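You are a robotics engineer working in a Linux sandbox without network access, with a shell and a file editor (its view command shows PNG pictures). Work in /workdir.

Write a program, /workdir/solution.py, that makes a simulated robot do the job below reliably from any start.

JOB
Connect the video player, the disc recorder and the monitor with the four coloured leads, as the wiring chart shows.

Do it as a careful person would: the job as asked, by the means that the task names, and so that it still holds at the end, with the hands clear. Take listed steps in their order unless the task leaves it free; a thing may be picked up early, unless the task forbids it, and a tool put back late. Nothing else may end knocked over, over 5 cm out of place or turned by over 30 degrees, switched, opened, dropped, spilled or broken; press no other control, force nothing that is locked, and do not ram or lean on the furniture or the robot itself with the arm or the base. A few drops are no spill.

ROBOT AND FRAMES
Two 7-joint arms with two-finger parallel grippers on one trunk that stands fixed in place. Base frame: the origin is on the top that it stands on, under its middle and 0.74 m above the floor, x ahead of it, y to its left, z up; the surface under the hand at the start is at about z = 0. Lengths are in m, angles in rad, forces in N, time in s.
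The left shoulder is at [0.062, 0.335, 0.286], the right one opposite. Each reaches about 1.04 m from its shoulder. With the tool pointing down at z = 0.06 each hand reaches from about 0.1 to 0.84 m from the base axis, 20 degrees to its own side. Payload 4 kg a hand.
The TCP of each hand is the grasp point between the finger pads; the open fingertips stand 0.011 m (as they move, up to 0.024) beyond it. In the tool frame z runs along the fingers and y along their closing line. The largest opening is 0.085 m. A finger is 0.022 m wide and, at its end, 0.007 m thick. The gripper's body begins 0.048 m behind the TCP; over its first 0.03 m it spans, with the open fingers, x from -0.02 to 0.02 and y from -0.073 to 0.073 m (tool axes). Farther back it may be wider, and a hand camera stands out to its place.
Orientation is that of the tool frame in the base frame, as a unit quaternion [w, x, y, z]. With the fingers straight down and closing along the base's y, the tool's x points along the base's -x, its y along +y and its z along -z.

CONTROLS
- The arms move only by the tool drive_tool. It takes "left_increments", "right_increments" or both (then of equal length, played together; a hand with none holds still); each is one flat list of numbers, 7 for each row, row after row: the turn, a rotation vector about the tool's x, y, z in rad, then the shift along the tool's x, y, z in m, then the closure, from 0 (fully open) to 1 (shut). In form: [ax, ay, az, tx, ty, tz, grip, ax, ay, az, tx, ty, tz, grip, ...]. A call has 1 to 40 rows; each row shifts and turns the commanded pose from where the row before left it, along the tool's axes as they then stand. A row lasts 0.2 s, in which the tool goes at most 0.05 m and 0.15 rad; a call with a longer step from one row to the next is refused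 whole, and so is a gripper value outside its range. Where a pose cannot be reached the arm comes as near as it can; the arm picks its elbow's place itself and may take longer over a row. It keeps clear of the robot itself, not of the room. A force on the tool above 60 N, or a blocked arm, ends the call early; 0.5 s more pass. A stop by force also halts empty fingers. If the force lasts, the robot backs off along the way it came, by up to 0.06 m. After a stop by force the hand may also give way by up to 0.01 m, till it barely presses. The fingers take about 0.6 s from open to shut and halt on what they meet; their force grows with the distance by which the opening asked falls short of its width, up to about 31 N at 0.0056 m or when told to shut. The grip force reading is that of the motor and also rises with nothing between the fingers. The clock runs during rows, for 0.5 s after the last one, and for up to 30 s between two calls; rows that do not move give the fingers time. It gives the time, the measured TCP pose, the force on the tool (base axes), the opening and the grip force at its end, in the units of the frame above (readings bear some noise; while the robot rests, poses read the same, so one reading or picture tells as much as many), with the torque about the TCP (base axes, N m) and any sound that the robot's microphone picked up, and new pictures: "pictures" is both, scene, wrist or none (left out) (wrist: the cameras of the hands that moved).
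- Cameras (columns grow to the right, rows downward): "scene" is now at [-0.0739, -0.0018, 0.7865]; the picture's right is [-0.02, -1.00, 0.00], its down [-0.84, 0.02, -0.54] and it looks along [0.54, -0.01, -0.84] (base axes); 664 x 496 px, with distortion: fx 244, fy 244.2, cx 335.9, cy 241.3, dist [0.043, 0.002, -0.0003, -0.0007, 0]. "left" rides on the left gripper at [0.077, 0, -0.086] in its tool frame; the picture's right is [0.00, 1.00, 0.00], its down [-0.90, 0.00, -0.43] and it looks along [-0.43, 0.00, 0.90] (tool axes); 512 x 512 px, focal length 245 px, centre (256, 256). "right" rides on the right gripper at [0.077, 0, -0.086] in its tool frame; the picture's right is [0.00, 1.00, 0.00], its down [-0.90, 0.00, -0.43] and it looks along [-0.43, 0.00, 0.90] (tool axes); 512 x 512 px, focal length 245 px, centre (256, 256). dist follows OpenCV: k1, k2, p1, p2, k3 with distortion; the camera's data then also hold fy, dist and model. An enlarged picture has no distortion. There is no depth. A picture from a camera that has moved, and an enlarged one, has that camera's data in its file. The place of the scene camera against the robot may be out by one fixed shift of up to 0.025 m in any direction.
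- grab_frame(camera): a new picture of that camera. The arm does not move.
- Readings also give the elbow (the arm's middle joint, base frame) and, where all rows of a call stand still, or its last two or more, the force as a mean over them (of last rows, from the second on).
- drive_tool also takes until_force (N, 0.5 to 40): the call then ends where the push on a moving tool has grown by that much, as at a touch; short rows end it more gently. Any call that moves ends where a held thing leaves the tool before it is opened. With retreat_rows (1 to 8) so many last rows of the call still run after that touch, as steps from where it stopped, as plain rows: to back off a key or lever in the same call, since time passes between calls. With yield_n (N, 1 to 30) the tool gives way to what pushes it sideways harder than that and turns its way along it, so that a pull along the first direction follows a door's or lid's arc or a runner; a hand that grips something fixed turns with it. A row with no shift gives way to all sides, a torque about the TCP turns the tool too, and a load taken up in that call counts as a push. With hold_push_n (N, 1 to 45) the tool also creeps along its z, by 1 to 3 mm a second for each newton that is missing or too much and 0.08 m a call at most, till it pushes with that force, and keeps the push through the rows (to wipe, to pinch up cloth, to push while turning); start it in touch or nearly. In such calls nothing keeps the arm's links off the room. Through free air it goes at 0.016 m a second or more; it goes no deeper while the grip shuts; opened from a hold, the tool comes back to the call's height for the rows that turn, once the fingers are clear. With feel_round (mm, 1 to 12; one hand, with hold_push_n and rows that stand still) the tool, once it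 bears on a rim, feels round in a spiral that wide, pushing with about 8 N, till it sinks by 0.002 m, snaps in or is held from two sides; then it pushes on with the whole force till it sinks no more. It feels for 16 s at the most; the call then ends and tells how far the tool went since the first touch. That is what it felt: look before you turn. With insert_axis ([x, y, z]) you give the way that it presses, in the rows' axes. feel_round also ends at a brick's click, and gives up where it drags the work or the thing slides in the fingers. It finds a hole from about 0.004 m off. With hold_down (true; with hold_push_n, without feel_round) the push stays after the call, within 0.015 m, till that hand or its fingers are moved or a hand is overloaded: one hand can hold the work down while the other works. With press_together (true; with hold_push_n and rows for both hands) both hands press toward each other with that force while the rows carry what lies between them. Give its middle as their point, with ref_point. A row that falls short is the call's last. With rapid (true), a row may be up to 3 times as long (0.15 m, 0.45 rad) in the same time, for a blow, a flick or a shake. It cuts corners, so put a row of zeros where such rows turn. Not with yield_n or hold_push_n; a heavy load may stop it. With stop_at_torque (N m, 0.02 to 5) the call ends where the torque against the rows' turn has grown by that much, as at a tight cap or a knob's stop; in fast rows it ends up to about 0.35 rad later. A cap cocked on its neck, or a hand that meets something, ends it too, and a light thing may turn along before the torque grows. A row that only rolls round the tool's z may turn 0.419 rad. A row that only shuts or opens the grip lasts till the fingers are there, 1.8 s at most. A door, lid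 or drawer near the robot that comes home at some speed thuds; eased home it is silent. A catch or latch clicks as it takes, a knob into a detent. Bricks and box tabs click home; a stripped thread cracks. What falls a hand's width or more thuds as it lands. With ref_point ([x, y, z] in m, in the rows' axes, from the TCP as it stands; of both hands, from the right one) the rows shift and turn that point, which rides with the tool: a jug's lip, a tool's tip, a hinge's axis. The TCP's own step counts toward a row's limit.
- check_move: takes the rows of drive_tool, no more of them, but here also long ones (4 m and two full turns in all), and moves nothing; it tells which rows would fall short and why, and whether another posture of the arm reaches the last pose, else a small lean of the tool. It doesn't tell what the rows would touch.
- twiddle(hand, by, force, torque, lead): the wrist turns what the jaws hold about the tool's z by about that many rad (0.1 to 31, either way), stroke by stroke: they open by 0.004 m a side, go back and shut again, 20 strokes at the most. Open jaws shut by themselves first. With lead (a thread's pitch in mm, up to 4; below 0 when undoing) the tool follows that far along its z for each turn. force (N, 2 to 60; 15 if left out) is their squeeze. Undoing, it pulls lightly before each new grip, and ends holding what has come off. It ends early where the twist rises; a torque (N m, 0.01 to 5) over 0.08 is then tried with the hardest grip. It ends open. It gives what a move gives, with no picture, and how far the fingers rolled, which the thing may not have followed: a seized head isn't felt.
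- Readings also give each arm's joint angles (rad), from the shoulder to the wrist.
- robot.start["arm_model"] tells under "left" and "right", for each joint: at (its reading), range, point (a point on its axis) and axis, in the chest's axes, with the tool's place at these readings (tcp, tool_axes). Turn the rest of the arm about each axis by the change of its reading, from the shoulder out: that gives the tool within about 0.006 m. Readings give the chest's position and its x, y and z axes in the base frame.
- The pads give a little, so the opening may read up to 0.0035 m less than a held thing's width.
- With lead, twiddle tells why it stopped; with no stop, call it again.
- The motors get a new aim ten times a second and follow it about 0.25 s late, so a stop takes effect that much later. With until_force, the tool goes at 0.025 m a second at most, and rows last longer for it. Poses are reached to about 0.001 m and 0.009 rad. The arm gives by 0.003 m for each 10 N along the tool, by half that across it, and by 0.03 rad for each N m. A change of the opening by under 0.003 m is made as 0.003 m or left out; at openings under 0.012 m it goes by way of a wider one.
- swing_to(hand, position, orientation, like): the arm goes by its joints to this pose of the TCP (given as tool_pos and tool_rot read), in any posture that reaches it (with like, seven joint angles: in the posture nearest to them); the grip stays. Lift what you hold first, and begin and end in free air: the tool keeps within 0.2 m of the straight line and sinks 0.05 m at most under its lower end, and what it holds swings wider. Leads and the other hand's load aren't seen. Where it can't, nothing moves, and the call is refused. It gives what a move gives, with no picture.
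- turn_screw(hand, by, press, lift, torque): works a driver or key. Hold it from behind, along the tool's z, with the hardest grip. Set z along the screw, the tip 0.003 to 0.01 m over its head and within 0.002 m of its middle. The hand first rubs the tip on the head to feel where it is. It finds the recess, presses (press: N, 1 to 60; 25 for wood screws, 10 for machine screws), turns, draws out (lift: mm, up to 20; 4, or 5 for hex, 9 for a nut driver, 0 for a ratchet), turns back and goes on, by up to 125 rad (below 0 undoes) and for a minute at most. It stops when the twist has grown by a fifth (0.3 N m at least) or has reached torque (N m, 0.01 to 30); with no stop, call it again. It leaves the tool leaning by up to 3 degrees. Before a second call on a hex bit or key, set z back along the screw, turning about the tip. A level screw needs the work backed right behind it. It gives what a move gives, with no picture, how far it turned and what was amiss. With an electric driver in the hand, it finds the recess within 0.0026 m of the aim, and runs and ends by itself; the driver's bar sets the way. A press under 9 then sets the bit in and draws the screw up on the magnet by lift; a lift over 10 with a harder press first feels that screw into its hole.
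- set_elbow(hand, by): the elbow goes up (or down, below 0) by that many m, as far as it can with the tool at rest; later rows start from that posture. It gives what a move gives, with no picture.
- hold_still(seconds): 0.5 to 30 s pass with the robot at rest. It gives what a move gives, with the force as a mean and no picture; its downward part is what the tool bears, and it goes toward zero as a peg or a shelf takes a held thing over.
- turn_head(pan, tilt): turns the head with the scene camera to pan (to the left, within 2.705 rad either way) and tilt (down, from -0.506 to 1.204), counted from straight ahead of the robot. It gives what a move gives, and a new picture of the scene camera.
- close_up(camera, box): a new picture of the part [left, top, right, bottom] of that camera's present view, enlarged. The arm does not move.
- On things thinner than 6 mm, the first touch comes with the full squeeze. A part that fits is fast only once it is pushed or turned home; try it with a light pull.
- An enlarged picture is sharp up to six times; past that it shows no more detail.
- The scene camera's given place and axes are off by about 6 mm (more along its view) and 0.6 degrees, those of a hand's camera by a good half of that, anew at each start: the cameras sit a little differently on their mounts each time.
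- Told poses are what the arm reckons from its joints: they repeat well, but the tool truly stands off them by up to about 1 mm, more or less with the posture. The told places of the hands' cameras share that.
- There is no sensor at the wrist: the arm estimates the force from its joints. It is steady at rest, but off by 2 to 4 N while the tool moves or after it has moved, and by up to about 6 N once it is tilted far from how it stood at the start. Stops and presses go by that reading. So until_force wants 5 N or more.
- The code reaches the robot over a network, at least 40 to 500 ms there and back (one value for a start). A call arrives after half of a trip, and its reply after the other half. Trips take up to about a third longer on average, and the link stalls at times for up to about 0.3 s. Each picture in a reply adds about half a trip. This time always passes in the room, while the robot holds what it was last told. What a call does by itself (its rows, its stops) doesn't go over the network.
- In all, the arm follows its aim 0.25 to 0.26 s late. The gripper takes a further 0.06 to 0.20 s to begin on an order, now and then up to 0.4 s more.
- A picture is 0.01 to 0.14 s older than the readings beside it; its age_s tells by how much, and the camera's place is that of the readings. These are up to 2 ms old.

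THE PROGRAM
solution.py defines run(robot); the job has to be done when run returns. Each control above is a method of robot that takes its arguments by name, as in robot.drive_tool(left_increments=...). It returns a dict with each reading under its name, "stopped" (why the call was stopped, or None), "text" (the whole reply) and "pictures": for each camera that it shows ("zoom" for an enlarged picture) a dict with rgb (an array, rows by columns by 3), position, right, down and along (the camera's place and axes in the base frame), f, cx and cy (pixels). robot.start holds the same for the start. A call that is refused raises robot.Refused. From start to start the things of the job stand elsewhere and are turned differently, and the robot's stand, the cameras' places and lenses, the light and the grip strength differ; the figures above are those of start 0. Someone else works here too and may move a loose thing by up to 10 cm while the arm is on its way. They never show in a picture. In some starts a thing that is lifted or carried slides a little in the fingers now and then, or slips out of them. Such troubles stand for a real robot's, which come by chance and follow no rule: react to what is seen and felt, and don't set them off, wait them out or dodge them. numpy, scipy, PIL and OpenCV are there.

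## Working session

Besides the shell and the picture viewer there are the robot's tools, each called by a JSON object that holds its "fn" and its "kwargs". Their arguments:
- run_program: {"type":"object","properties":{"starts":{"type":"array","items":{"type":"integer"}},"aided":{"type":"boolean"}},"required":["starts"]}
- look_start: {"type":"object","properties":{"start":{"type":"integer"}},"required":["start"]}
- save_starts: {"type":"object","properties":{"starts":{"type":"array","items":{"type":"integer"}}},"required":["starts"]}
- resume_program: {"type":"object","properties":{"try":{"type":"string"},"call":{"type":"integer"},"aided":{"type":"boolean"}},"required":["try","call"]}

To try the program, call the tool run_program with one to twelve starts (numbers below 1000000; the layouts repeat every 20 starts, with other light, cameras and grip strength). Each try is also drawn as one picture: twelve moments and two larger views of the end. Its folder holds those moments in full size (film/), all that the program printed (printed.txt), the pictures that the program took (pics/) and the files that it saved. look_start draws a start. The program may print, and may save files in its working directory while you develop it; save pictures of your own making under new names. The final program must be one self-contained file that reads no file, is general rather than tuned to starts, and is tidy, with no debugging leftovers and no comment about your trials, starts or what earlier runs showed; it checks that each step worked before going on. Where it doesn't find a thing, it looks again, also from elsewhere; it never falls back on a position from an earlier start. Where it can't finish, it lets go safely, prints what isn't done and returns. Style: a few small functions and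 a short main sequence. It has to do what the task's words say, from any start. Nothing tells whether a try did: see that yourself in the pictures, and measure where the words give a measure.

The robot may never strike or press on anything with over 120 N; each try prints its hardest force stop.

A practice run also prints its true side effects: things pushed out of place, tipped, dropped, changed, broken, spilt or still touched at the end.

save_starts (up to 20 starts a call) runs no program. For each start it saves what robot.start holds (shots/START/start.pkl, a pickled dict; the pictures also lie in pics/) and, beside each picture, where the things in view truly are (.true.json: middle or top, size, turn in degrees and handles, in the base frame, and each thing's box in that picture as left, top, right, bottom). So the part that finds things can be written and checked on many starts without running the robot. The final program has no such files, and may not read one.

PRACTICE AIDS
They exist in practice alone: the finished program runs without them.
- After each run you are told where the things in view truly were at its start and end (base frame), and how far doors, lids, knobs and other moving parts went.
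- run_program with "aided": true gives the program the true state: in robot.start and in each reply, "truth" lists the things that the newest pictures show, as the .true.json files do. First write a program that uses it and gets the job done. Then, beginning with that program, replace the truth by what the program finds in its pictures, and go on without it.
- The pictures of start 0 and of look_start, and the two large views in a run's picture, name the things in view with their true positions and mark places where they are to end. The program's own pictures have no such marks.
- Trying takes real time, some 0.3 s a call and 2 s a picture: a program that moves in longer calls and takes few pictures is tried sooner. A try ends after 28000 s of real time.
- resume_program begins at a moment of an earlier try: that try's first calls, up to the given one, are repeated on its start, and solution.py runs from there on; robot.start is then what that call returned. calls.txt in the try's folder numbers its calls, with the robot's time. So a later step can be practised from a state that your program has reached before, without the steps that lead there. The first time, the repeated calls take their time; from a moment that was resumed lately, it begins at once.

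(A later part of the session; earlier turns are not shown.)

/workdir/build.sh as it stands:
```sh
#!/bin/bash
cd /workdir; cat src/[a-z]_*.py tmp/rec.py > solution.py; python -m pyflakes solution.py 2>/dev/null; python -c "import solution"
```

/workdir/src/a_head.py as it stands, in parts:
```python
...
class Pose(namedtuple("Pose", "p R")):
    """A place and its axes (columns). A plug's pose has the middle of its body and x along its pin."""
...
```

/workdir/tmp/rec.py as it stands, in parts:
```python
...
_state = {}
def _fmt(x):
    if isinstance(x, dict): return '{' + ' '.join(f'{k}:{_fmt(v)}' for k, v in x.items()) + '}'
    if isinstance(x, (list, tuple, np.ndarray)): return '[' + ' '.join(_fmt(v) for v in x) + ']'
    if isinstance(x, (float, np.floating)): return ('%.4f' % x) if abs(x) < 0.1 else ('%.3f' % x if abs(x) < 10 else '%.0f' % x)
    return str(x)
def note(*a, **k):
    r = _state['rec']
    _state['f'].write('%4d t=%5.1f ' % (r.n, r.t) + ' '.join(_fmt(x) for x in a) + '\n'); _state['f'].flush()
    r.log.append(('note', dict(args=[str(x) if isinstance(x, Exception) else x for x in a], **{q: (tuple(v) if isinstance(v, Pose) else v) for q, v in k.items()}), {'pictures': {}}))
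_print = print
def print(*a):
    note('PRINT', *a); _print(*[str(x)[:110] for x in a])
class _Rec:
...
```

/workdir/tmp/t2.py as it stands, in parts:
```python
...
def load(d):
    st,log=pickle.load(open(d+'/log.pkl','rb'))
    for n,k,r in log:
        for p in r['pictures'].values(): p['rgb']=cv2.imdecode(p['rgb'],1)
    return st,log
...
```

```bash
cd /workdir && python - <<'E'
s=open('tmp/rec.py').read()
s=s.replace("def _fmt(x):\n","def _fmt(x):\n    if isinstance(x, np.ndarray) and x.ndim == 0: x = x.item()\n")
s=s.replace("def note(*a, **k):\n    r = _state['rec']\n","def note(*a, **k):\n    try: _note(*a, **k)\n    except Exception as e: _state['f'].write('note failed %r\\n' % (e,))\ndef _note(*a, **k):\n    r = _state['rec']\n")
open('tmp/rec.py','w').write(s)
E
./build.sh; ls runs | tail -5
```

```text
011_start3
011_start5
011_start6
011_start8
011_start9
```

{"fn": "run_program", "kwargs": {"starts": [0,5,9,3], "aided": true}}

```text
start 0: the program ran to its end; ended at 627 s after 304 calls; force stops 0; side effects: none; picture: runs/012_start0/film.png
truly, at the start (base frame, m): yellow lead middle [0.397, 0.128, 0.003]; yellow plug middle [0.379, 0.35, 0.006], turned 5.0 degrees; yellow plug middle [0.427, -0.092, 0.006], turned -169.0 degrees; white lead middle [0.407, -0.053, 0.004]; white plug middle [0.433, 0.152, 0.006], turned -162.0 degrees; white plug middle [0.356, -0.264, 0.006], turned 1.0 degrees; red lead middle [0.369, -0.023, 0.003]; red plug middle [0.372, 0.196, 0.006], turned -16.0 degrees; red plug middle [0.414, -0.24, 0.006], turned -169.0 degrees; blue lead middle [0.24, -0.124, 0.003]; blue plug middle [0.215, 0.098, 0.006], turned 7.0 degrees; blue plug middle [0.261, -0.346, 0.006], turned -175.0 degrees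; disc recorder middle [0.585, -0.075, 0.055], turned -90.0 degrees; video monitor middle [0.585, -0.344, 0.117], turned -89.0 degrees; video player middle [0.585, 0.27, 0.05], turned -90.0 degrees
truly, at the end (base frame, m): yellow lead middle [0.354, 0.127, 0.019]; yellow plug middle [0.463, 0.23, 0.042], turned 89.0 degrees; yellow plug middle [0.463, 0.03, 0.042], turned 91.0 degrees; white lead middle [0.367, 0.048, 0.021]; white plug middle [0.463, 0.18, 0.042], turned 88.0 degrees; white plug middle [0.463, -0.02, 0.042], turned -90.0 degrees; red lead middle [0.362, 0.021, 0.017]; red plug middle [0.463, 0.13, 0.042], turned 91.0 degrees; red plug middle [0.463, -0.07, 0.042], turned 101.0 degrees; blue lead middle [0.38, -0.149, 0.026]; blue plug middle [0.463, -0.135, 0.042], turned -85.0 degrees; blue plug middle [0.462, -0.275, 0.042], turned 90.0 degrees; video monitor middle [0.585, -0.344, 0.117], turned -89.0 degrees; video player middle [0.585, 0.27, 0.05], turned -90.0 degrees
Setback: there is no room for the fingers at the red plug
Setback: there is no room for the fingers at the red plug
Setback: the red plug is not where it was
Setback: the red plug is not where it was

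start 5: the program ran to its end; ended at 465 s after 249 calls; force stops 0; side effects: none; picture: runs/012_start5/film.png
truly, at the start (base frame, m): yellow lead middle [0.409, 0.029, 0.003]; yellow plug middle [0.393, 0.252, 0.006], turned 4.0 degrees; yellow plug middle [0.42, -0.194, 0.006], turned -177.0 degrees; white lead middle [0.369, 0.11, 0.003]; white plug middle [0.367, 0.333, 0.006], turned 0.0 degrees; white plug middle [0.366, -0.113, 0.006], turned 179.0 degrees; red lead middle [0.337, -0.055, 0.003]; red plug middle [0.299, 0.164, 0.006], turned 10.0 degrees; red plug middle [0.372, -0.276, 0.006], turned -172.0 degrees; blue lead middle [0.213, 0.093, 0.003]; blue plug middle [0.206, 0.316, 0.006], turned 2.0 degrees; blue plug middle [0.217, -0.13, 0.006], turned -179.0 degrees; video monitor middle [0.584, -0.339, 0.117], turned -90.0 degrees; video player middle [0.559, 0.279, 0.05], turned -87.0 degrees; disc recorder middle [0.585, -0.075, 0.055], turned -90.0 degrees
truly, at the end (base frame, m): yellow lead middle [0.345, 0.114, 0.02]; yellow plug middle [0.44, 0.232, 0.042], turned 93.0 degrees; yellow plug middle [0.466, 0.032, 0.042], turned -92.0 degrees; white lead middle [0.343, 0.085, 0.024]; white plug middle [0.442, 0.182, 0.042], turned -86.0 degrees; white plug middle [0.466, -0.018, 0.042], turned -93.0 degrees; red lead middle [0.35, 0.045, 0.026]; red plug middle [0.445, 0.132, 0.042], turned -87.0 degrees; red plug middle [0.465, -0.068, 0.042], turned -129.0 degrees; blue lead middle [0.347, -0.203, 0.02]; blue plug middle [0.464, -0.133, 0.042], turned 89.0 degrees; blue plug middle [0.462, -0.269, 0.042], turned 90.0 degrees; video monitor middle [0.584, -0.339, 0.117], turned -90.0 degrees; video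 player middle [0.559, 0.279, 0.05], turned -87.0 degrees
Setback: there is no room for the fingers at the red plug

start 9: the program ran to its end; ended at 515 s after 261 calls; force stops 0; side effects: none; picture: runs/012_start9/film.png
truly, at the start (base frame, m): yellow lead middle [0.365, 0.193, 0.003]; yellow plug middle [0.386, 0.415, 0.006], turned -5.0 degrees; yellow plug middle [0.341, -0.028, 0.006], turned 174.0 degrees; white lead middle [0.289, 0.211, 0.003]; white plug middle [0.288, 0.434, 0.006], turned 0.0 degrees; white plug middle [0.286, -0.012, 0.006], turned 179.0 degrees; red lead middle [0.168, 0.047, 0.003]; red plug middle [0.208, 0.265, 0.006], turned -6.0 degrees; red plug middle [0.121, -0.171, 0.006], turned 168.0 degrees; blue lead middle [0.165, 0.174, 0.003]; blue plug middle [0.146, 0.395, 0.006], turned 5.0 degrees; blue plug middle [0.184, -0.048, 0.006], turned -172.0 degrees; disc recorder middle [0.526, 0.017, 0.055], turned -92.0 degrees; video monitor middle [0.509, -0.257, 0.117], turned -98.0 degrees; video player middle [0.535, 0.37, 0.05], turned -90.0 degrees
truly, at the end (base frame, m): yellow lead middle [0.304, 0.21, 0.022]; yellow plug middle [0.413, 0.33, 0.042], turned -89.0 degrees; yellow plug middle [0.409, 0.126, 0.042], turned -92.0 degrees; white lead middle [0.301, 0.181, 0.021]; white plug middle [0.413, 0.28, 0.042], turned -90.0 degrees; white plug middle [0.407, 0.076, 0.042], turned -101.0 degrees; red lead middle [0.308, 0.147, 0.026]; red plug middle [0.413, 0.23, 0.042], turned -87.0 degrees; red plug middle [0.406, 0.026, 0.042], turned -93.0 degrees; blue lead middle [0.289, -0.094, 0.02]; blue plug middle [0.403, -0.039, 0.042], turned 88.0 degrees; blue plug middle [0.4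, -0.169, 0.042], turned 81.0 degrees; video monitor middle [0.51, -0.257, 0.117], turned -99.0 degrees; video player middle [0.535, 0.37, 0.05], turned -90.0 degrees

start 3: the program ran to its end; ended at 457 s after 263 calls; force stops 0; side effects: none; picture: runs/012_start3/film.png
truly, at the start (base frame, m): yellow lead middle [0.381, 0.233, 0.003]; yellow plug middle [0.397, 0.456, 0.006], turned -4.0 degrees; yellow plug middle [0.36, 0.011, 0.006], turned 175.0 degrees; white lead middle [0.279, 0.053, 0.003]; white plug middle [0.249, 0.273, 0.006], turned 8.0 degrees; white plug middle [0.305, -0.169, 0.006], turned -173.0 degrees; red lead middle [0.25, 0.137, 0.003]; red plug middle [0.214, 0.357, 0.006], turned 10.0 degrees; red plug middle [0.282, -0.084, 0.006], turned -172.0 degrees; blue lead middle [0.183, 0.006, 0.003]; blue plug middle [0.182, 0.229, 0.006], turned 0.0 degrees; blue plug middle [0.18, -0.217, 0.006], turned 179.0 degrees; video player middle [0.568, 0.372, 0.05], turned -83.0 degrees; video monitor middle [0.504, -0.25, 0.117], turned -98.0 degrees; disc recorder middle [0.565, 0.026, 0.055], turned -88.0 degrees
truly, at the end (base frame, m): yellow lead middle [0.334, 0.216, 0.02]; yellow plug middle [0.451, 0.318, 0.042], turned 95.0 degrees; yellow plug middle [0.44, 0.126, 0.042], turned -90.0 degrees; white lead middle [0.338, 0.165, 0.021]; white plug middle [0.457, 0.268, 0.042], turned -80.0 degrees; white plug middle [0.442, 0.076, 0.042], turned -90.0 degrees; red lead middle [0.341, 0.123, 0.023]; red plug middle [0.463, 0.219, 0.042], turned -81.0 degrees; red plug middle [0.444, 0.026, 0.042], turned -89.0 degrees; blue lead middle [0.304, -0.084, 0.022]; blue plug middle [0.446, -0.039, 0.042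], turned -86.0 degrees; blue plug middle [0.394, -0.163, 0.042], turned -99.0 degrees; video monitor middle [0.505, -0.25, 0.117], turned -98.0 degrees; video player middle [0.568, 0.372, 0.05], turned -83.0 degrees
Setback: swing_to was refused: it found no way there; nothing moved
Setback: swing_to was refused: it found no way there; nothing moved
Setback: swing_to was refused: it found no way there; nothing moved
Setback: swing_to was refused: it found no way there; nothing moved
Setback: swing_to was refused: it found no way there; nothing moved
Setback: swing_to was refused: it found no way there; nothing moved
```

```bash
cd /workdir && grep -v -E "follow|brace|down |gripped|hold$" runs/012_start0/notes.txt | cut -c1-170; echo; grep -n -B3 -A1 -E "refused" runs/012_start3/notes.txt | cut -c1-150 | head -70
```

```text
  24 t= 47.0 survey 6 25 0.260 {recorder:[0.474 -0.0734 -0.0008] monitor:[0.473 -0.343 0.0024] player:[0.475 0.271 -0.0051]} [[0.0005 0.0030 0.0005 0.0049 -0.0044 0.0004]
  26 t= 47.0 rank rp:4 wp:0 yp:1 yr:1 wr:0 rr:1 bm:2 br:0
  26 t= 47.0 drag white right -0.515 plug [0.432 0.152] 109 at [0.432 0.150] -30 0.350 [-0.120 0.0600] 0.0000
  29 t= 59.5 pinch [0.0007 0.0011 0.0000] 0.0373
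  34 t= 68.0 dragged 0.0119 [2.000 0.0000 -0.100]
  41 t= 80.3 rank rp:3 wp:1 yp:2 yr:1 wr:1 rr:1 bm:2 br:0
  41 t= 80.3 job blue recorder left -1.143 0.350 0.0000 [0.213 0.0975] 97 1.200
  43 t= 89.6 hover [0.214 0.0963] 96 0.0500
  57 t=117.6 standoff 0.590 [0.0019 0.0005 -0.0000]
  59 t=123.7    [drive_tool] stopped in row 10 (left hand): it sank and bears again, or is held from two sides; the commanded pose is now the measured one | heard snap
  59 t=123.7 push snap [0.0033 -0.0020 0.0005] [0.0125 -0.0006 0.0006] [-8.760 0.450 0.550]
  68 t=137.7 rank rp:3 wp:1 yp:2 yr:1 wr:1 rr:1 bm:1
  68 t=137.7 job white player left -0.946 0.200 0.250 [0.314 0.209] 143 1.200
  70 t=146.3 hover [0.312 0.209] 143 0.0327
  83 t=171.3 standoff 0.652 [0.0004 0.0006 0.0000]
  85 t=176.3    [drive_tool] stopped in row 10 (left hand): it sank and bears again, or is held from two sides; the commanded pose is now the measured one | heard None
  85 t=176.3 push None [-0.0027 -0.0014 0.0008] [0.0062 0.0002 0.0006] [-5.870 -2.080 0.830]
  88 t=178.0 standoff 0.432 [0.0007 0.0009 0.0000]
  90 t=185.6    [drive_tool] stopped in row 10 (left hand): it sank and bears again, or is held from two sides; the commanded pose is now the measured one | heard None
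  90 t=185.6 push None [-0.0025 -0.0031 0.0011] [0.0107 -0.0030 -0.0023] [-7.130 -0.0200 0.650]
  93 t=187.2 standoff 0.611 [-0.0008 -0.0004 0.0000]
  95 t=195.1    [drive_tool] stopped in row 10 (left hand): it sank and bears again, or is held from two sides; the commanded pose is now the measured one | heard snap
  95 t=195.1 push snap [0.0038 -0.0025 -0.0000] [0.0160 -0.0022 0.0031] [-7.310 -0.740 0.560]
 103 t=207.8 rank rp:4 yp:1 yr:1 wr:1 rr:1 bm:2
 103 t=207.8 job yellow player left -2.370 0.200 0.250 [0.378 0.347] 92 0.700
 105 t=213.9 hover [0.378 0.349] 94 0.0500
 118 t=237.8 standoff 0.633 [-0.0004 -0.0001 0.0000]
 120 t=244.6    [drive_tool] stopped in row 10 (left hand): it sank and bears again, or is held from two sides; the commanded pose is now the measured one | heard snap
 120 t=244.6 push snap [0.0067 -0.0025 0.0018] [0.0148 -0.0009 0.0016] [-11 -2.110 1.190]
 128 t=257.3 rank rp:4 yr:1 wr:1 rr:1 bm:2
 128 t=257.3 drag yellow right -1.123 plug [0.432 -0.0885] -62 at [0.412 -0.0530] -60 0.150 [-0.0300 0.0900] 0.700
 130 t=264.0 pinch [-0.0007 -0.0004 0.0000] 0.0147
 135 t=272.1 dragged 0.0031 [-1.000 0.600 0.300]
 141 t=279.9 rank rp:1 yr:1 wr:2 rr:0 bm:2
 141 t=279.9 job red recorder right -2.580 0.350 -0.0000 [0.417 -0.238] -74 0.500
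 143 t=285.8 hover [0.415 -0.236] -78 0.0480
 156 t=308.8 standoff 0.308 [-0.0026 0.0002 0.0000]
 158 t=314.9    [drive_tool] stopped in row 10 (right hand): it sank and bears again, or is held from two sides; the commanded pose is now the measured one | heard snap
 158 t=314.9 push snap [0.0068 -0.0009 -0.0013] [0.0154 0.0000 -0.0012] [-13 -1.160 3.190]
 167 t=328.4 rank rp:0 yr:1 wr:2 bm:1
 167 t=328.4 job red player left -2.267 0.200 0.0000 [0.369 0.186] 92 0.900
 169 t=334.8 hover [0.368 0.189] 90 -0.0031
 169 t=334.8 PRINT Setback: there is no room for the fingers at the red plug
 172 t=339.6 rank rp:1 yr:1 wr:2 bm:1
 172 t=339.6 job red player left -2.271 0.200 0.0000 [0.369 0.188] 92 0.900
 174 t=346.2 hover [0.368 0.189] 90 -0.0031
 174 t=346.2 PRINT Setback: there is no room for the fingers at the red plug
 177 t=351.1 rank rp:5 yr:1 wr:2 bm:1
 177 t=351.1 job yellow recorder right -3.139 0.200 -0.0000 [0.418 0.0165] -22 0.200
 179 t=357.2 hover [0.416 0.0203] -20 0.0458
 192 t=378.9 standoff 0.410 [0.0000 0.0003 0.0000]
 194 t=384.8    [drive_tool] stopped in row 10 (right hand): it sank and bears again, or is held from two sides; the commanded pose is now the measured one | heard snap
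 194 t=384.8 push snap [0.0045 -0.0007 0.0006] [0.0130 0.0002 0.0001] [-13 -1.410 0.930]
 203 t=398.8 rank rp:5 wr:1 bm:1
 203 t=398.8 job white recorder right -2.800 0.200 -0.0000 [0.358 -0.154] -56 0.600
 205 t=405.4 hover [0.356 -0.154] -58 0.0203
 218 t=428.0 standoff 0.583 [0.0000 0.0000 0.0000]
 220 t=433.4    [drive_tool] stopped in row 10 (right hand): it sank and bears again, or is held from two sides; the commanded pose is now the measured one | heard snap
 220 t=433.4 push snap [0.0044 -0.0008 0.0005] [0.0154 -0.0002 0.0008] [-14 -1.030 2.310]
 229 t=447.3 rank rp:0 bm:0
 229 t=447.3 job red player left 0.191 0.350 0.0000 [0.344 0.165] -131 1.400
 231 t=459.4 PRINT Setback: the red plug is not where it was
 234 t=468.8 rank rp:5 bm:0
 234 t=468.8 job blue monitor right -0.406 0.350 -0.500 [0.230 -0.178] -102 1.100
 236 t=478.0 hover [0.228 -0.179] -101 0.0500
 248 t=503.4 standoff 0.412 [-0.0029 0.0011 0.0000]
 250 t=509.6    [drive_tool] stopped in row 10 (right hand): it sank and bears again, or is held from two sides; the commanded pose is now the measured one | heard snap
 250 t=509.6 push snap [0.0085 -0.0009 -0.0006] [0.0142 -0.0007 -0.0004] [-12 0.600 -0.0800]
 259 t=524.7 rank rp:0
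 259 t=524.7 job red player right -0.843 0.200 -0.0000 [0.295 0.0180] -108 1.300
 261 t=533.6 PRINT Setback: the red plug is not where it was
 264 t=540.1 rank rp:5
 264 t=540.1 drag red left -1.085 plug [0.369 0.203] 57 at [0.337 0.143] 75 0.150 [-0.120 -0.0300] 0.0000
 266 t=547.2 pinch [0.0008 -0.0002 0.0000] 0.0127
 271 t=560.0 dragged 0.0037 [1.700 -1.900 -0.200]
 277 t=569.5 rank rp:0
 277 t=569.5 job red player right -1.109 0.350 -0.0000 [0.230 0.210] 86 0.900
 279 t=576.6 hover [0.228 0.211] 86 0.0500
 293 t=604.0 standoff 0.531 [-0.0010 -0.0005 -0.0000]
 295 t=610.4    [drive_tool] stopped in row 10 (right hand): it sank and bears again, or is held from two sides; the commanded pose is now the measured one | heard snap
 295 t=610.4 push snap [0.0065 0.0001 0.0004] [0.0141 0.0004 0.0014] [-15 -1.460 2.920]
 304 t=625.7 END real 1236 s, cpu 44 s

12-  35 t= 83.2 standoff 0.610 [0.0010 -0.0000 0.0000]
13-  37 t= 87.8    [drive_tool] stopped in row 10 (right hand): it sank and bears again, or is held from two sides; the commanded pose is now the meas
14-  37 t= 87.8 push snap [0.0023 0.0002 0.0007] [0.0129 0.0025 0.0003] [-9.540 -3.880 1.340]
15:  42 t= 91.6    [refused] swing_to it found no way there; nothing moved
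16:  43 t= 91.6    [refused] swing_to it found no way there; nothing moved
17:  44 t= 91.6    [refused] swing_to it found no way there; nothing moved
18:  44 t= 91.6 PRINT Setback: swing_to was refused: it found no way there; nothing moved
19:  45 t= 91.6    [refused] swing_to it found no way there; nothing moved
20:  46 t= 91.6    [refused] swing_to it found no way there; nothing moved
21:  47 t= 91.6    [refused] swing_to it found no way there; nothing moved
22:  47 t= 91.6 PRINT Setback: swing_to was refused: it found no way there; nothing moved
23:  48 t= 91.6    [refused] swing_to it found no way there; nothing moved
24:  49 t= 91.6    [refused] swing_to it found no way there; nothing moved
25:  50 t= 91.6    [refused] swing_to it found no way there; nothing moved
26:  50 t= 91.6 PRINT Setback: swing_to was refused: it found no way there; nothing moved
27:  51 t= 91.6    [refused] swing_to it found no way there; nothing moved
28:  52 t= 91.6    [refused] swing_to it found no way there; nothing moved
29:  53 t= 91.6    [refused] swing_to it found no way there; nothing moved
30:  53 t= 91.6 PRINT Setback: swing_to was refused: it found no way there; nothing moved
31:  54 t= 91.6    [refused] swing_to it found no way there; nothing moved
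32:  55 t= 91.6    [refused] swing_to it found no way there; nothing moved
33:  56 t= 91.6    [refused] swing_to it found no way there; nothing moved
34:  56 t= 91.6 PRINT Setback: swing_to was refused: it found no way there; nothing moved
35:  57 t= 91.6    [refused] swing_to it found no way there; nothing moved
36:  58 t= 91.6    [refused] swing_to it found no way there; nothing moved
37:  59 t= 91.6    [refused] swing_to it found no way there; nothing moved
38:  59 t= 91.6 PRINT Setback: swing_to was refused: it found no way there; nothing moved
39:  60 t= 91.6    [refused] swing_to it found no way there; nothing moved
40:  61 t= 91.6    [refused] swing_to it found no way there; nothing moved
41-  69 t=112.7 follow recorder 6 0.0005
```

View /workdir/runs/012_start0/film.png

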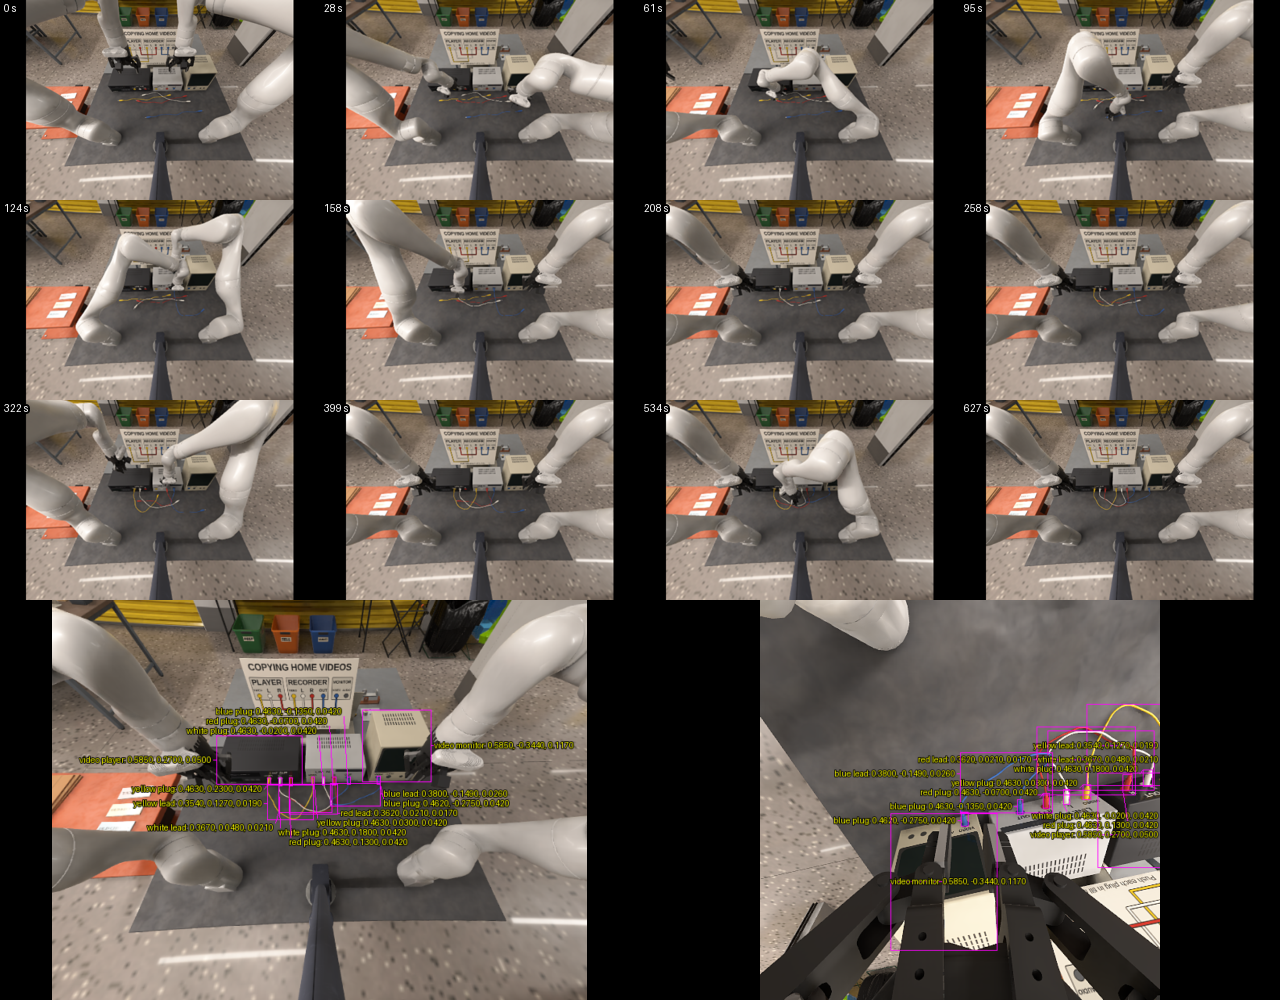

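```bash
cd /workdir && sed -n 1,14p runs/012_start3/notes.txt | cut -c1-150; sed -n 41,48p runs/012_start3/notes.txt | cut -c1-150; cat tmp/t2.py | head -40; python - <<'E'
import pickle, numpy as np
np.set_printoptions(precision=3,suppress=True,linewidth=200)
st,log=pickle.load(open('runs/012_start3/log.pkl','rb'))
for name,kw,r in log:
    if name!='note' and 36<=r.get('n',0)<=66:
        print(r['n'],name,{k:np.round(v,2) for k,v in kw.items() if k in('position','like')},kw.get('hand'), 'L',np.array(r.get('left_joint angles',0)),'R',np.array(r.get('right_joint angles',0)), np.array(r.get('left_tool_pos',0)), np.array(r.get('right_tool_pos',0)))
E
sed -n 40,48p runs/012_start3/calls.txt | cut -c1-300
```

```text
  18 t= 45.5 survey 5 25 0.157 {recorder:[0.456 0.0222 0.0355] player:[0.459 0.360 0.119] monitor:[0.395 -0.233 -0.146]} [[-0.0013 0.0005 -0.0012 0.00
  20 t= 45.5 follow recorder 7 0.0006
  20 t= 45.5 follow monitor 2 0.0001
  20 t= 45.5 follow player 0 0.0040
  20 t= 45.5 rank rp:0 wp:5 yp:0 yr:0 wr:0 rr:5 bm:1 br:0
  20 t= 45.5 job red player right 0.863 0.350 -0.0000 [0.214 0.357] 97 1.400
  23 t= 60.5 hover [0.214 0.356] 99 0.0500
  25 t= 63.6 down [0.0004 0.0009 0.0005] [0.100 1.000 0.500]
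  26 t= 64.8 gripped 0.0120
  26 t= 64.8 hold
  33 t= 81.6 brace [0.535 0.228 0.123] [-0.0004 0.0003 0.0004] [-6.500 1.100 25] None
  35 t= 83.2 standoff 0.610 [0.0010 -0.0000 0.0000]
  37 t= 87.8    [drive_tool] stopped in row 10 (right hand): it sank and bears again, or is held from two sides; the commanded pose is now the measure
  37 t= 87.8 push snap [0.0023 0.0002 0.0007] [0.0129 0.0025 0.0003] [-9.540 -3.880 1.340]
  69 t=112.7 follow recorder 6 0.0005
  69 t=112.7 follow monitor 2 0.0006
  69 t=112.7 follow player 0 0.0000
  69 t=112.7 rank wp:2 yp:0 yr:0 wr:0 rr:1 bm:1 br:0
  69 t=112.7 drag yellow left -0.326 plug [0.399 0.456] 86 at [0.392 0.426] 60 0.150 [-0.0300 -0.0900] 0.0000
  71 t=119.2 pinch [-0.0010 0.0006 0.0000] 0.0261
  73 t=121.8 down [0.0005 -0.0000 0.0003] [0.0000 0.300 2.900]
  74 t=123.0 gripped 0.0071
import pickle,sys,time,json,glob
exec(''.join(open(f).read() for f in sorted(glob.glob('src/[a-e]*.py'))))
np.set_printoptions(linewidth=200,suppress=True,precision=1)
def load(d):
    st,log=pickle.load(open(d+'/log.pkl','rb'))
    for n,k,r in log:
        for p in r['pictures'].values(): p['rgb']=cv2.imdecode(p['rgb'],1)
    return st,log
def true_devs(T):
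    out={}
    for x in T:
        n=x['name'].split()[-1]
        if n in DEVICES:
            a=np.radians(x['yaw']+90); out[n]=np.array([*(np.array(x['centre'])-0.11*level(a))[:2],a])
    return out
class FakeRobot:
    def __init__(s,st): s.start=st
COL={'yellow':(0,255,255),'red':(0,0,255),'blue':(255,80,0),'white':(255,255,255)}
def draw(M,plugs=()):
    im=np.clip(sum(M.leads[c][...,None]*np.array(COL[c]) for c in COL)+M.unseen[...,None]*np.array([0,50,0]),0,255).astype(np.uint8)
    for sc,p in plugs:
        a=((p.p[:2]-M.corner)/M.step)[::-1]; b=((p.p[:2]+0.04*p.R[:2,0]-M.corner)/M.step)[::-1]
        cv2.arrowedLine(im,tuple(a.astype(int).tolist()),tuple(b.astype(int).tolist()),(0,255,0),1)
    return np.ascontiguousarray(im[::-1,::-1])
if __name__=='__main__':
  ims=[]
  for s in (0,6,8,9,13,14):
    st,log=load(f'runs/009_start{s}'); T=st['truth']
    devs=[Device(n,p) for n,p in true_devs(T).items()]
    rd=dict(log[1][2]); arms={h:Arm(FakeRobot(st),h,rd) for h in SIDES}
    t=time.time(); views=[]
    for n,k,r in log[2:4]:
        for h,p in r['pictures'].items():
            v=View(p,h,np.zeros(6)); o=[a for a in arms.values() if a.name!=h][0]
            views.append((v,hidden_pixels(v,devs,np.vstack([TRUNK,o.balls(o.joints)[0],arms[h].balls(arms[h].joints)[0,len(HAND):]]))))
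    M=LeadMap(views,(0.3,0),(0.28,0.62),0.0015); t1=time.time()-t
    P=[]
    for c in CHART:
        tp=[x for x in T if x['name']==c+' plug']; out=[]
        for sc,p in M.plugs(c):
36 drive_tool {} None L [ 0.269  0.609  0.099  1.648 -0.077  0.887  1.197] R [ 0.845  1.021 -0.55   1.215 -2.201 -1.002 -1.532] [0.535 0.229 0.123] [0.435 0.217 0.064]
37 drive_tool {} None L [ 0.267  0.611  0.098  1.642 -0.079  0.892  1.199] R [ 0.824  1.089 -0.592  1.037 -2.271 -1.138 -1.377] [0.535 0.229 0.123] [0.454 0.219 0.065]
38 close_up {} None L 0 R 0 0 0
39 drive_tool {} None L [ 0.269  0.609  0.098  1.644 -0.077  0.89   1.197] R [ 0.824  1.089 -0.59   1.038 -2.269 -1.136 -1.381] [0.535 0.229 0.123] [0.454 0.219 0.065]
40 drive_tool {} None L [ 0.269  0.609  0.099  1.646 -0.077  0.887  1.197] R [ 0.836  0.991 -0.63   0.988 -2.318 -1.274 -1.33 ] [0.536 0.229 0.123] [0.44  0.22  0.143]
41 drive_tool {} None L [ 0.269  0.545  0.098  1.583 -0.061  1.016  1.183] R [ 0.836  0.993 -0.63   0.986 -2.318 -1.274 -1.33 ] [0.535 0.229 0.17 ] [0.44  0.22  0.142]
62 swing_to {'position': array([0.47, 0.41, 0.29]), 'like': array([0.27, 0.2 , 0.34, 1.75, 0.21, 1.09, 1.05])} left L [0.223 0.199 0.278 1.754 0.227 1.089 1.042] R [ 0.836  0.993 -0.63   0.986 -2.318 -1.274 -1.33 ] [0.468 0.41  0.285] [0.44  0.221 0.142]
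63 swing_to {'position': array([0.33, 0.55, 0.35]), 'like': array([ 0.28, -0.14,  0.57,  1.92,  0.49,  1.16,  0.92])} left L [ 0.265 -0.143  0.564  1.923  0.485  1.161  0.927] R [ 0.836  0.991 -0.63   0.986 -2.318 -1.274 -1.33 ] [0.33  0.553 0.349] [0.44  0.221 0.142]
64 swing_to {'position': array([0.04, 0.66, 0.24]), 'like': array([ 0.28, -0.83,  1.05,  2.27,  1.03,  1.31,  0.66])} left L [ 0.271 -0.817  1.058  2.267  1.025  1.285  0.674] R [ 0.836  0.991 -0.63   0.986 -2.318 -1.274 -1.33 ] [0.041 0.659 0.238] [0.44  0.22  0.142]
65 swing_to {'position': array([0.26, 0.27, 0.34]), 'like': array([ 1.15, -0.48,  0.48,  2.04,  0.23,  1.39,  2.21])} left L [ 1.155 -0.478  0.482  2.046  0.239  1.388  2.206] R [ 0.836  0.991 -0.63   0.986 -2.318 -1.274 -1.33 ] [0.255 0.269 0.343] [0.44  0.22  0.142]
66 swing_to {'position': array([ 0.37, -0.21,  0.37]), 'like': array([ 0.82,  0.2 , -0.12,  1.67, -2.53, -1.68, -1.46])} right L [ 1.155 -0.48   0.482  2.046  0.239  1.388  2.206] R [ 0.813  0.195 -0.136  1.674 -2.524 -1.681 -1.468] [0.255 0.269 0.343] [ 0.366 -0.212  0.373]
40 90.4 s drive_tool
41 91.6 s drive_tool
42 97.5 s swing_to
43 99.4 s swing_to
44 101.9 s swing_to
45 107.1 s swing_to
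46 110.0 s swing_to
47 112.7 s swing_to
48 112.8 s grab_frame
```

```bash
cd /workdir && cat > tmp/an.py <<'E'
import sys
sys.argv,args=sys.argv[:1],sys.argv[1:]
exec(open('tmp/t2.py').read().split("if __name__")[0])
np.set_printoptions(linewidth=200,suppress=True,precision=1)
def tool(r,h): return Pose(np.array(r[h+'_tool_pos']),Rotation.from_quat(np.roll(r[h+'_tool_rot'],-1)).as_matrix())
for d in args:
    st,log=pickle.load(open(d+'/log.pkl','rb')); rd=dict(st); print(d)
    hold=None; line=''
    for name,kw,r in log:
        if name=='note':
            a=kw['args']
            if a[0]=='job': arm=a[3]; colour=a[1]; dev=a[2]
            if a[0]=='hold':
                if line: print(line)
                hold=Pose(*kw['hold']); line=f'{colour[0]}{dev[0]} {arm[0]}:'
            if a[0]=='push': line+=f' [{a[1]}]'
            if a[0]=='follow' or a[0]=='rank': hold=None
            continue
        rd.update({k:v for k,v in r.items() if k!='pictures'})
        if name=='close_up' and hold is not None and 'truth' in r:
            exp=tool(rd,arm)@hold.inverse
            ps=[x for x in r['truth'] if x['name']==colour+' plug']
            if ps:
                x=min(ps,key=lambda x:np.linalg.norm(np.array(x['centre'])-exp.p))
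                line+=' '+str((np.array(x['centre'])-exp.p)@exp.R*1000)
    print(line)
E
python tmp/an.py runs/012_start*; python - <<'E'
import pickle
st,log=pickle.load(open('/workdir/runs/012_start0/log.pkl','rb'))
print([x for x in st['truth'] if 'plug' in x['name']][0])
E
```

```text
runs/012_start0
br l: [0.8 0.3 0. ] [ 1.6 -0.2  0.5] [1.5 0.1 0.8] [snap] [ 1.2 -0.4  0.7]
wp l: [ 1.4 -0.2  1. ] [1.8 0.  0.8] [1.4 0.1 1.2] [None] [ 1.2 -0.5  0.7] [ 2.  -0.7  0.9] [None] [ 1.2 -0.2  0.5] [1.  0.2 1.7] [snap] [ 0.7 -0.5  0.7]
yp l: [ 1.5 -0.   0. ] [ 1.3 -0.6  0.3] [ 1.1 -0.5  0.6] [snap] [ 0.1 -0.4 -0.8]
rr r: [ 4.3 -0.2  0.1] [ 3.9 -0.8  0.3] [ 3.9 -1.8 -0.7] [snap] [ 0.9 -1.   2.9]
yr r: [ 3.9 -1.4  0. ] [ 4.  -0.8  0.2] [ 3.1 -1.7  0.6] [snap] [ 2.5 -1.3  0.4]
wr r: [ 3.8 -1.   0. ] [ 3.3 -1.6 -0.3] [ 3.  -1.6  0.3] [snap] [ 2.2 -1.2  0.3]
bm r: [4.1 0.1 0. ] [ 3.2 -1.2 -0.1] [ 4.2 -2.1  0.1] [snap] [ 2.3 -1.6  1.7]
rp r: [ 1.  -1.1  0. ] [ 2.7 -1.7  0.2] [ 3.  -1.1  1.2] [snap] [ 1.4 -1.1  1.3]
runs/012_start3
rp r: [0.8 0.7 0. ] [1.5 0.2 0.3] [1.  0.1 0.3] [snap] [0.4 0.2 0.1]
yp l: [ 1.6 -0.5  0. ] [ 1.4 -0.3 -0.2] [ 1.7 -0.4 -0.4] [snap] [-1.1 -0.5 -0.2]
wr r: [ 3.2  0.  -0.1] [ 2.8 -0.8 -0.3] [ 2.5 -0.2  0.1] [snap] [-1.1  0.   0.5]
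wp l: [ 2.4 -0.5  0.1] [ 2.8 -0.1  0.2] [ 2.5 -0.2  0.3] [snap] [-4.4 -0.7  2.3]
yr r: [ 3.1 -0.8  0. ] [ 2.6  0.1 -0.2] [ 2.2  0.1 -0.2] [snap] [-0.2 -0.2  0. ]
rr r: [ 3.3 -0.2  0. ] [2.3 0.1 0.1] [ 3.1 -0.   0.4] [snap] [-0.5  0.   0.9]
bm l: [ 4.5 -0.1 -0.1] [ 3.9 -0.2  0.1] [ 4.2 -0.   0.5] [snap] [-0.4 -0.5  0.7]
br r: [0.9 0.3 0. ] [ 1.7 -0.3  0. ] [ 1.4 -0.2  0.3] [snap] [-1.8 -0.1  1.2]
runs/012_start5
rr r: [ 2.8  0.3 -0. ] [ 2.5 -0.4 -0.1] [ 3.2 -0.3  0.5] [snap] [-0.  -0.1  1.7]
wp l: [2.3 0.4 0. ] [ 2.2  0.2 -0.3] [2.1 0.3 0.5] [snap] [-0.9 -0.2  0.5]
yp l: [ 1.6 -0.3 -0. ] [2.5 0.2 0.3] [ 2.2 -0.3  0.9] [snap] [ 0.8 -0.3  1.7]
yr r: [ 2.1  0.1 -0. ] [ 3.1 -0.4  0.3] [ 3.6  0.1 -0.2] [snap] [-1.4  0.5  2. ]
wr r: [ 2.9  0.2 -0. ] [ 2.9  0.4 -0.5] [3.5 0.2 0.3] [snap] [0.2 0.2 1.6]
rp r: [ 2.7 -0.3  0. ] [2.9 0.5 0.6] [3.  0.4 0.8] [snap] [ 1.3 -0.2  1.9]
bm r: [ 2.8 -0.3  0. ] [ 2.7 -0.2 -0.2] [2.8 0.  0.6] [snap] [-2.4 -0.4  3.1]
br l: [2.1 0.1 0.1] [2.2 0.4 0.2] [ 1.6 -0.2  0.7] [snap] [-0.3  0.3  0.7]
runs/012_start9
yp r: [3.2 0.6 0. ] [ 3.2  0.7 -0.3] [2.8 0.6 0.5] [snap] [-2.5  0.6  0.3]
wr r: [ 2.4 -0.3  0.1] [ 3.  -0.5  0.2] [ 2.2 -0.5  0.1] [snap] [-3.2  0.1  1.5]
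wp r: [ 3.5  1.1 -0. ] [ 2.7  0.1 -0.3] [3.3 1.1 1. ] [snap] [-4.5  0.4  1.5]
rr l: [ 1.5 -0.3 -0. ] [1.7 0.4 0.4] [1.8 0.5 0.6] [snap] [-2.2  0.6  0.5]
rp r: [ 3.2  0.2 -0. ] [ 3.1 -0.8 -0. ] [3.8 0.1 1.1] [snap] [-4.7  0.3  0.8]
yr r: [2.3 0.1 0. ] [ 2.4 -0.4 -0.2] [ 1.7 -0.4 -0.1] [snap] [-2.7 -0.4  1.5]
bm r: [ 2.5 -0.3 -0. ] [ 1.9 -1.3 -1. ] [ 1.1 -1.4 -0.5] [snap] [-5.4 -1.1 -0.3]
br r: [ 1.6 -0.6 -0. ] [ 2.2 -0.  -0.3] [ 2.6 -0.6  0.8] [snap] [-1.4 -0.8  0.9]
{'name': 'yellow plug', 'centre': [0.379, 0.35, 0.006], 'size': [0.012, 0.012, 0.052], 'yaw': 5.0, 'tilt': 90, 'foot_top_z': [-0.001, 0.013]}
```

```bash
cd /workdir && python - <<'E'
exec(open('tmp/t2.py').read().split("if __name__")[0])
np.set_printoptions(linewidth=200,suppress=True,precision=4)
st,log=load('runs/012_start0')
ims=[]
for name,kw,r in log:
    if name!='note' and 81<=r['n']<=97:
        if name=='close_up':
            ims.append(cv2.resize(r['pictures']['zoom']['rgb'][...,::-1],(400,400)))
            print(r['n'],[ (x['centre'],x['yaw'],x['tilt']) for x in r['truth'] if x['name']=='white plug' and x['centre'][1]>0.1],[x['centre'] for x in r['truth'] if 'player' in x['name']])
        else:
            print(r['n'],r['time_s'],r['left_tool_pos'],r['left_contact_force'],r['left_torque'],r['left_width'],r['right_contact_force'],{k:v for k,v in r.items() if 'went' in k or 'mean' in k})
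cv2.imwrite('tmp/o.png',np.vstack([np.hstack(ims[:3]),np.hstack(ims[3:6])]))
E
```

```text
81 169.5 [0.4022, 0.1772, 0.113] [3.7, -0.7, -1.2] [0.23, 0.54, 0.12] 0.0116 [-7.9, -9.9, 25.3] {'left_mean force': [3.72, -0.62, -1.22], 'right_mean force': [-5.93, -7.96, 18.13]}
82 171.3 [0.4318, 0.176, 0.0624] [1.7, -0.1, -1.1] [-0.04, 0.24, 0.13] 0.0116 [-7.8, -9.8, 25.2] {}
83 [([0.441, 0.181, 0.043], 105.0, 88)] [[0.585, 0.27, 0.05]]
84 172.8 [0.4369, 0.1768, 0.0627] [2.8, -0.6, -0.7] [-0.13, 0.27, 0.11] 0.0116 [-7.9, -9.7, 25.3] {}
85 176.3 [0.4498, 0.1754, 0.0633] [-0.2, 0.6, -1.4] [-0.04, 0.2, 0.06] 0.0116 [-7.6, -9.6, 25.1] {'left_mean force': [-5.87, -2.08, 0.83], 'right_mean force': [-7.75, -9.71, 25.23], 'the left tool went since the first touch': [0.0062, 0.0002, 0.0006]}
86 [([0.458, 0.18, 0.043], 111.0, 88)] [[0.585, 0.27, 0.05]]
87 178.0 [0.4322, 0.1767, 0.0659] [2.0, -0.5, -1.1] [-0.08, 0.21, 0.02] 0.0116 [-7.5, -9.6, 25.1] {}
88 [([0.442, 0.181, 0.046], 110.0, 88)] [[0.585, 0.27, 0.05]]
89 179.5 [0.4389, 0.178, 0.0668] [2.3, 0.4, -1.4] [-0.04, 0.25, 0.13] 0.0116 [-7.5, -9.5, 25.2] {}
90 185.6 [0.4507, 0.1746, 0.0636] [0.8, 0.2, -1.8] [0.04, 0.24, 0.04] 0.0116 [-7.8, -9.7, 25.0] {'left_mean force': [-7.13, -0.02, 0.65], 'right_mean force': [-7.71, -9.67, 25.16], 'the left tool went since the first touch': [0.0107, -0.003, -0.0023]}
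91 [([0.458, 0.18, 0.043], 117.0, 87)] [[0.585, 0.27, 0.05]]
92 187.2 [0.4332, 0.1781, 0.0589] [1.4, -1.2, 0.1] [0.13, 0.2, 0.08] 0.0116 [-7.7, -9.7, 25.2] {}
93 [([0.442, 0.183, 0.04], 73.0, 91)] [[0.585, 0.27, 0.05]]
94 188.7 [0.4374, 0.1767, 0.0596] [1.5, -0.2, -2.3] [0.15, 0.23, 0.06] 0.0116 [-7.6, -9.6, 25.1] {}
95 195.1 [0.4562, 0.1748, 0.0625] [0.7, 0.2, -2.1] [-0.11, 0.22, 0.13] 0.0116 [-7.5, -9.4, 24.9] {'left_mean force': [-7.31, -0.74, 0.56], 'right_mean force': [-7.57, -9.47, 24.99], 'the left tool went since the first touch': [0.016, -0.0022, 0.0031]}
96 [([0.463, 0.18, 0.042], 95.0, 89)] [[0.585, 0.27, 0.05]]
97 196.7 [0.4563, 0.1748, 0.0629] [1.3, 0.3, -1.5] [-0.1, 0.21, 0.14] 0.0218 [-7.4, -9.3, 24.9] {'left_mean force': [1.22, 0.29, -1.71], 'right_mean force': [-7.45, -9.38, 24.95]}
```

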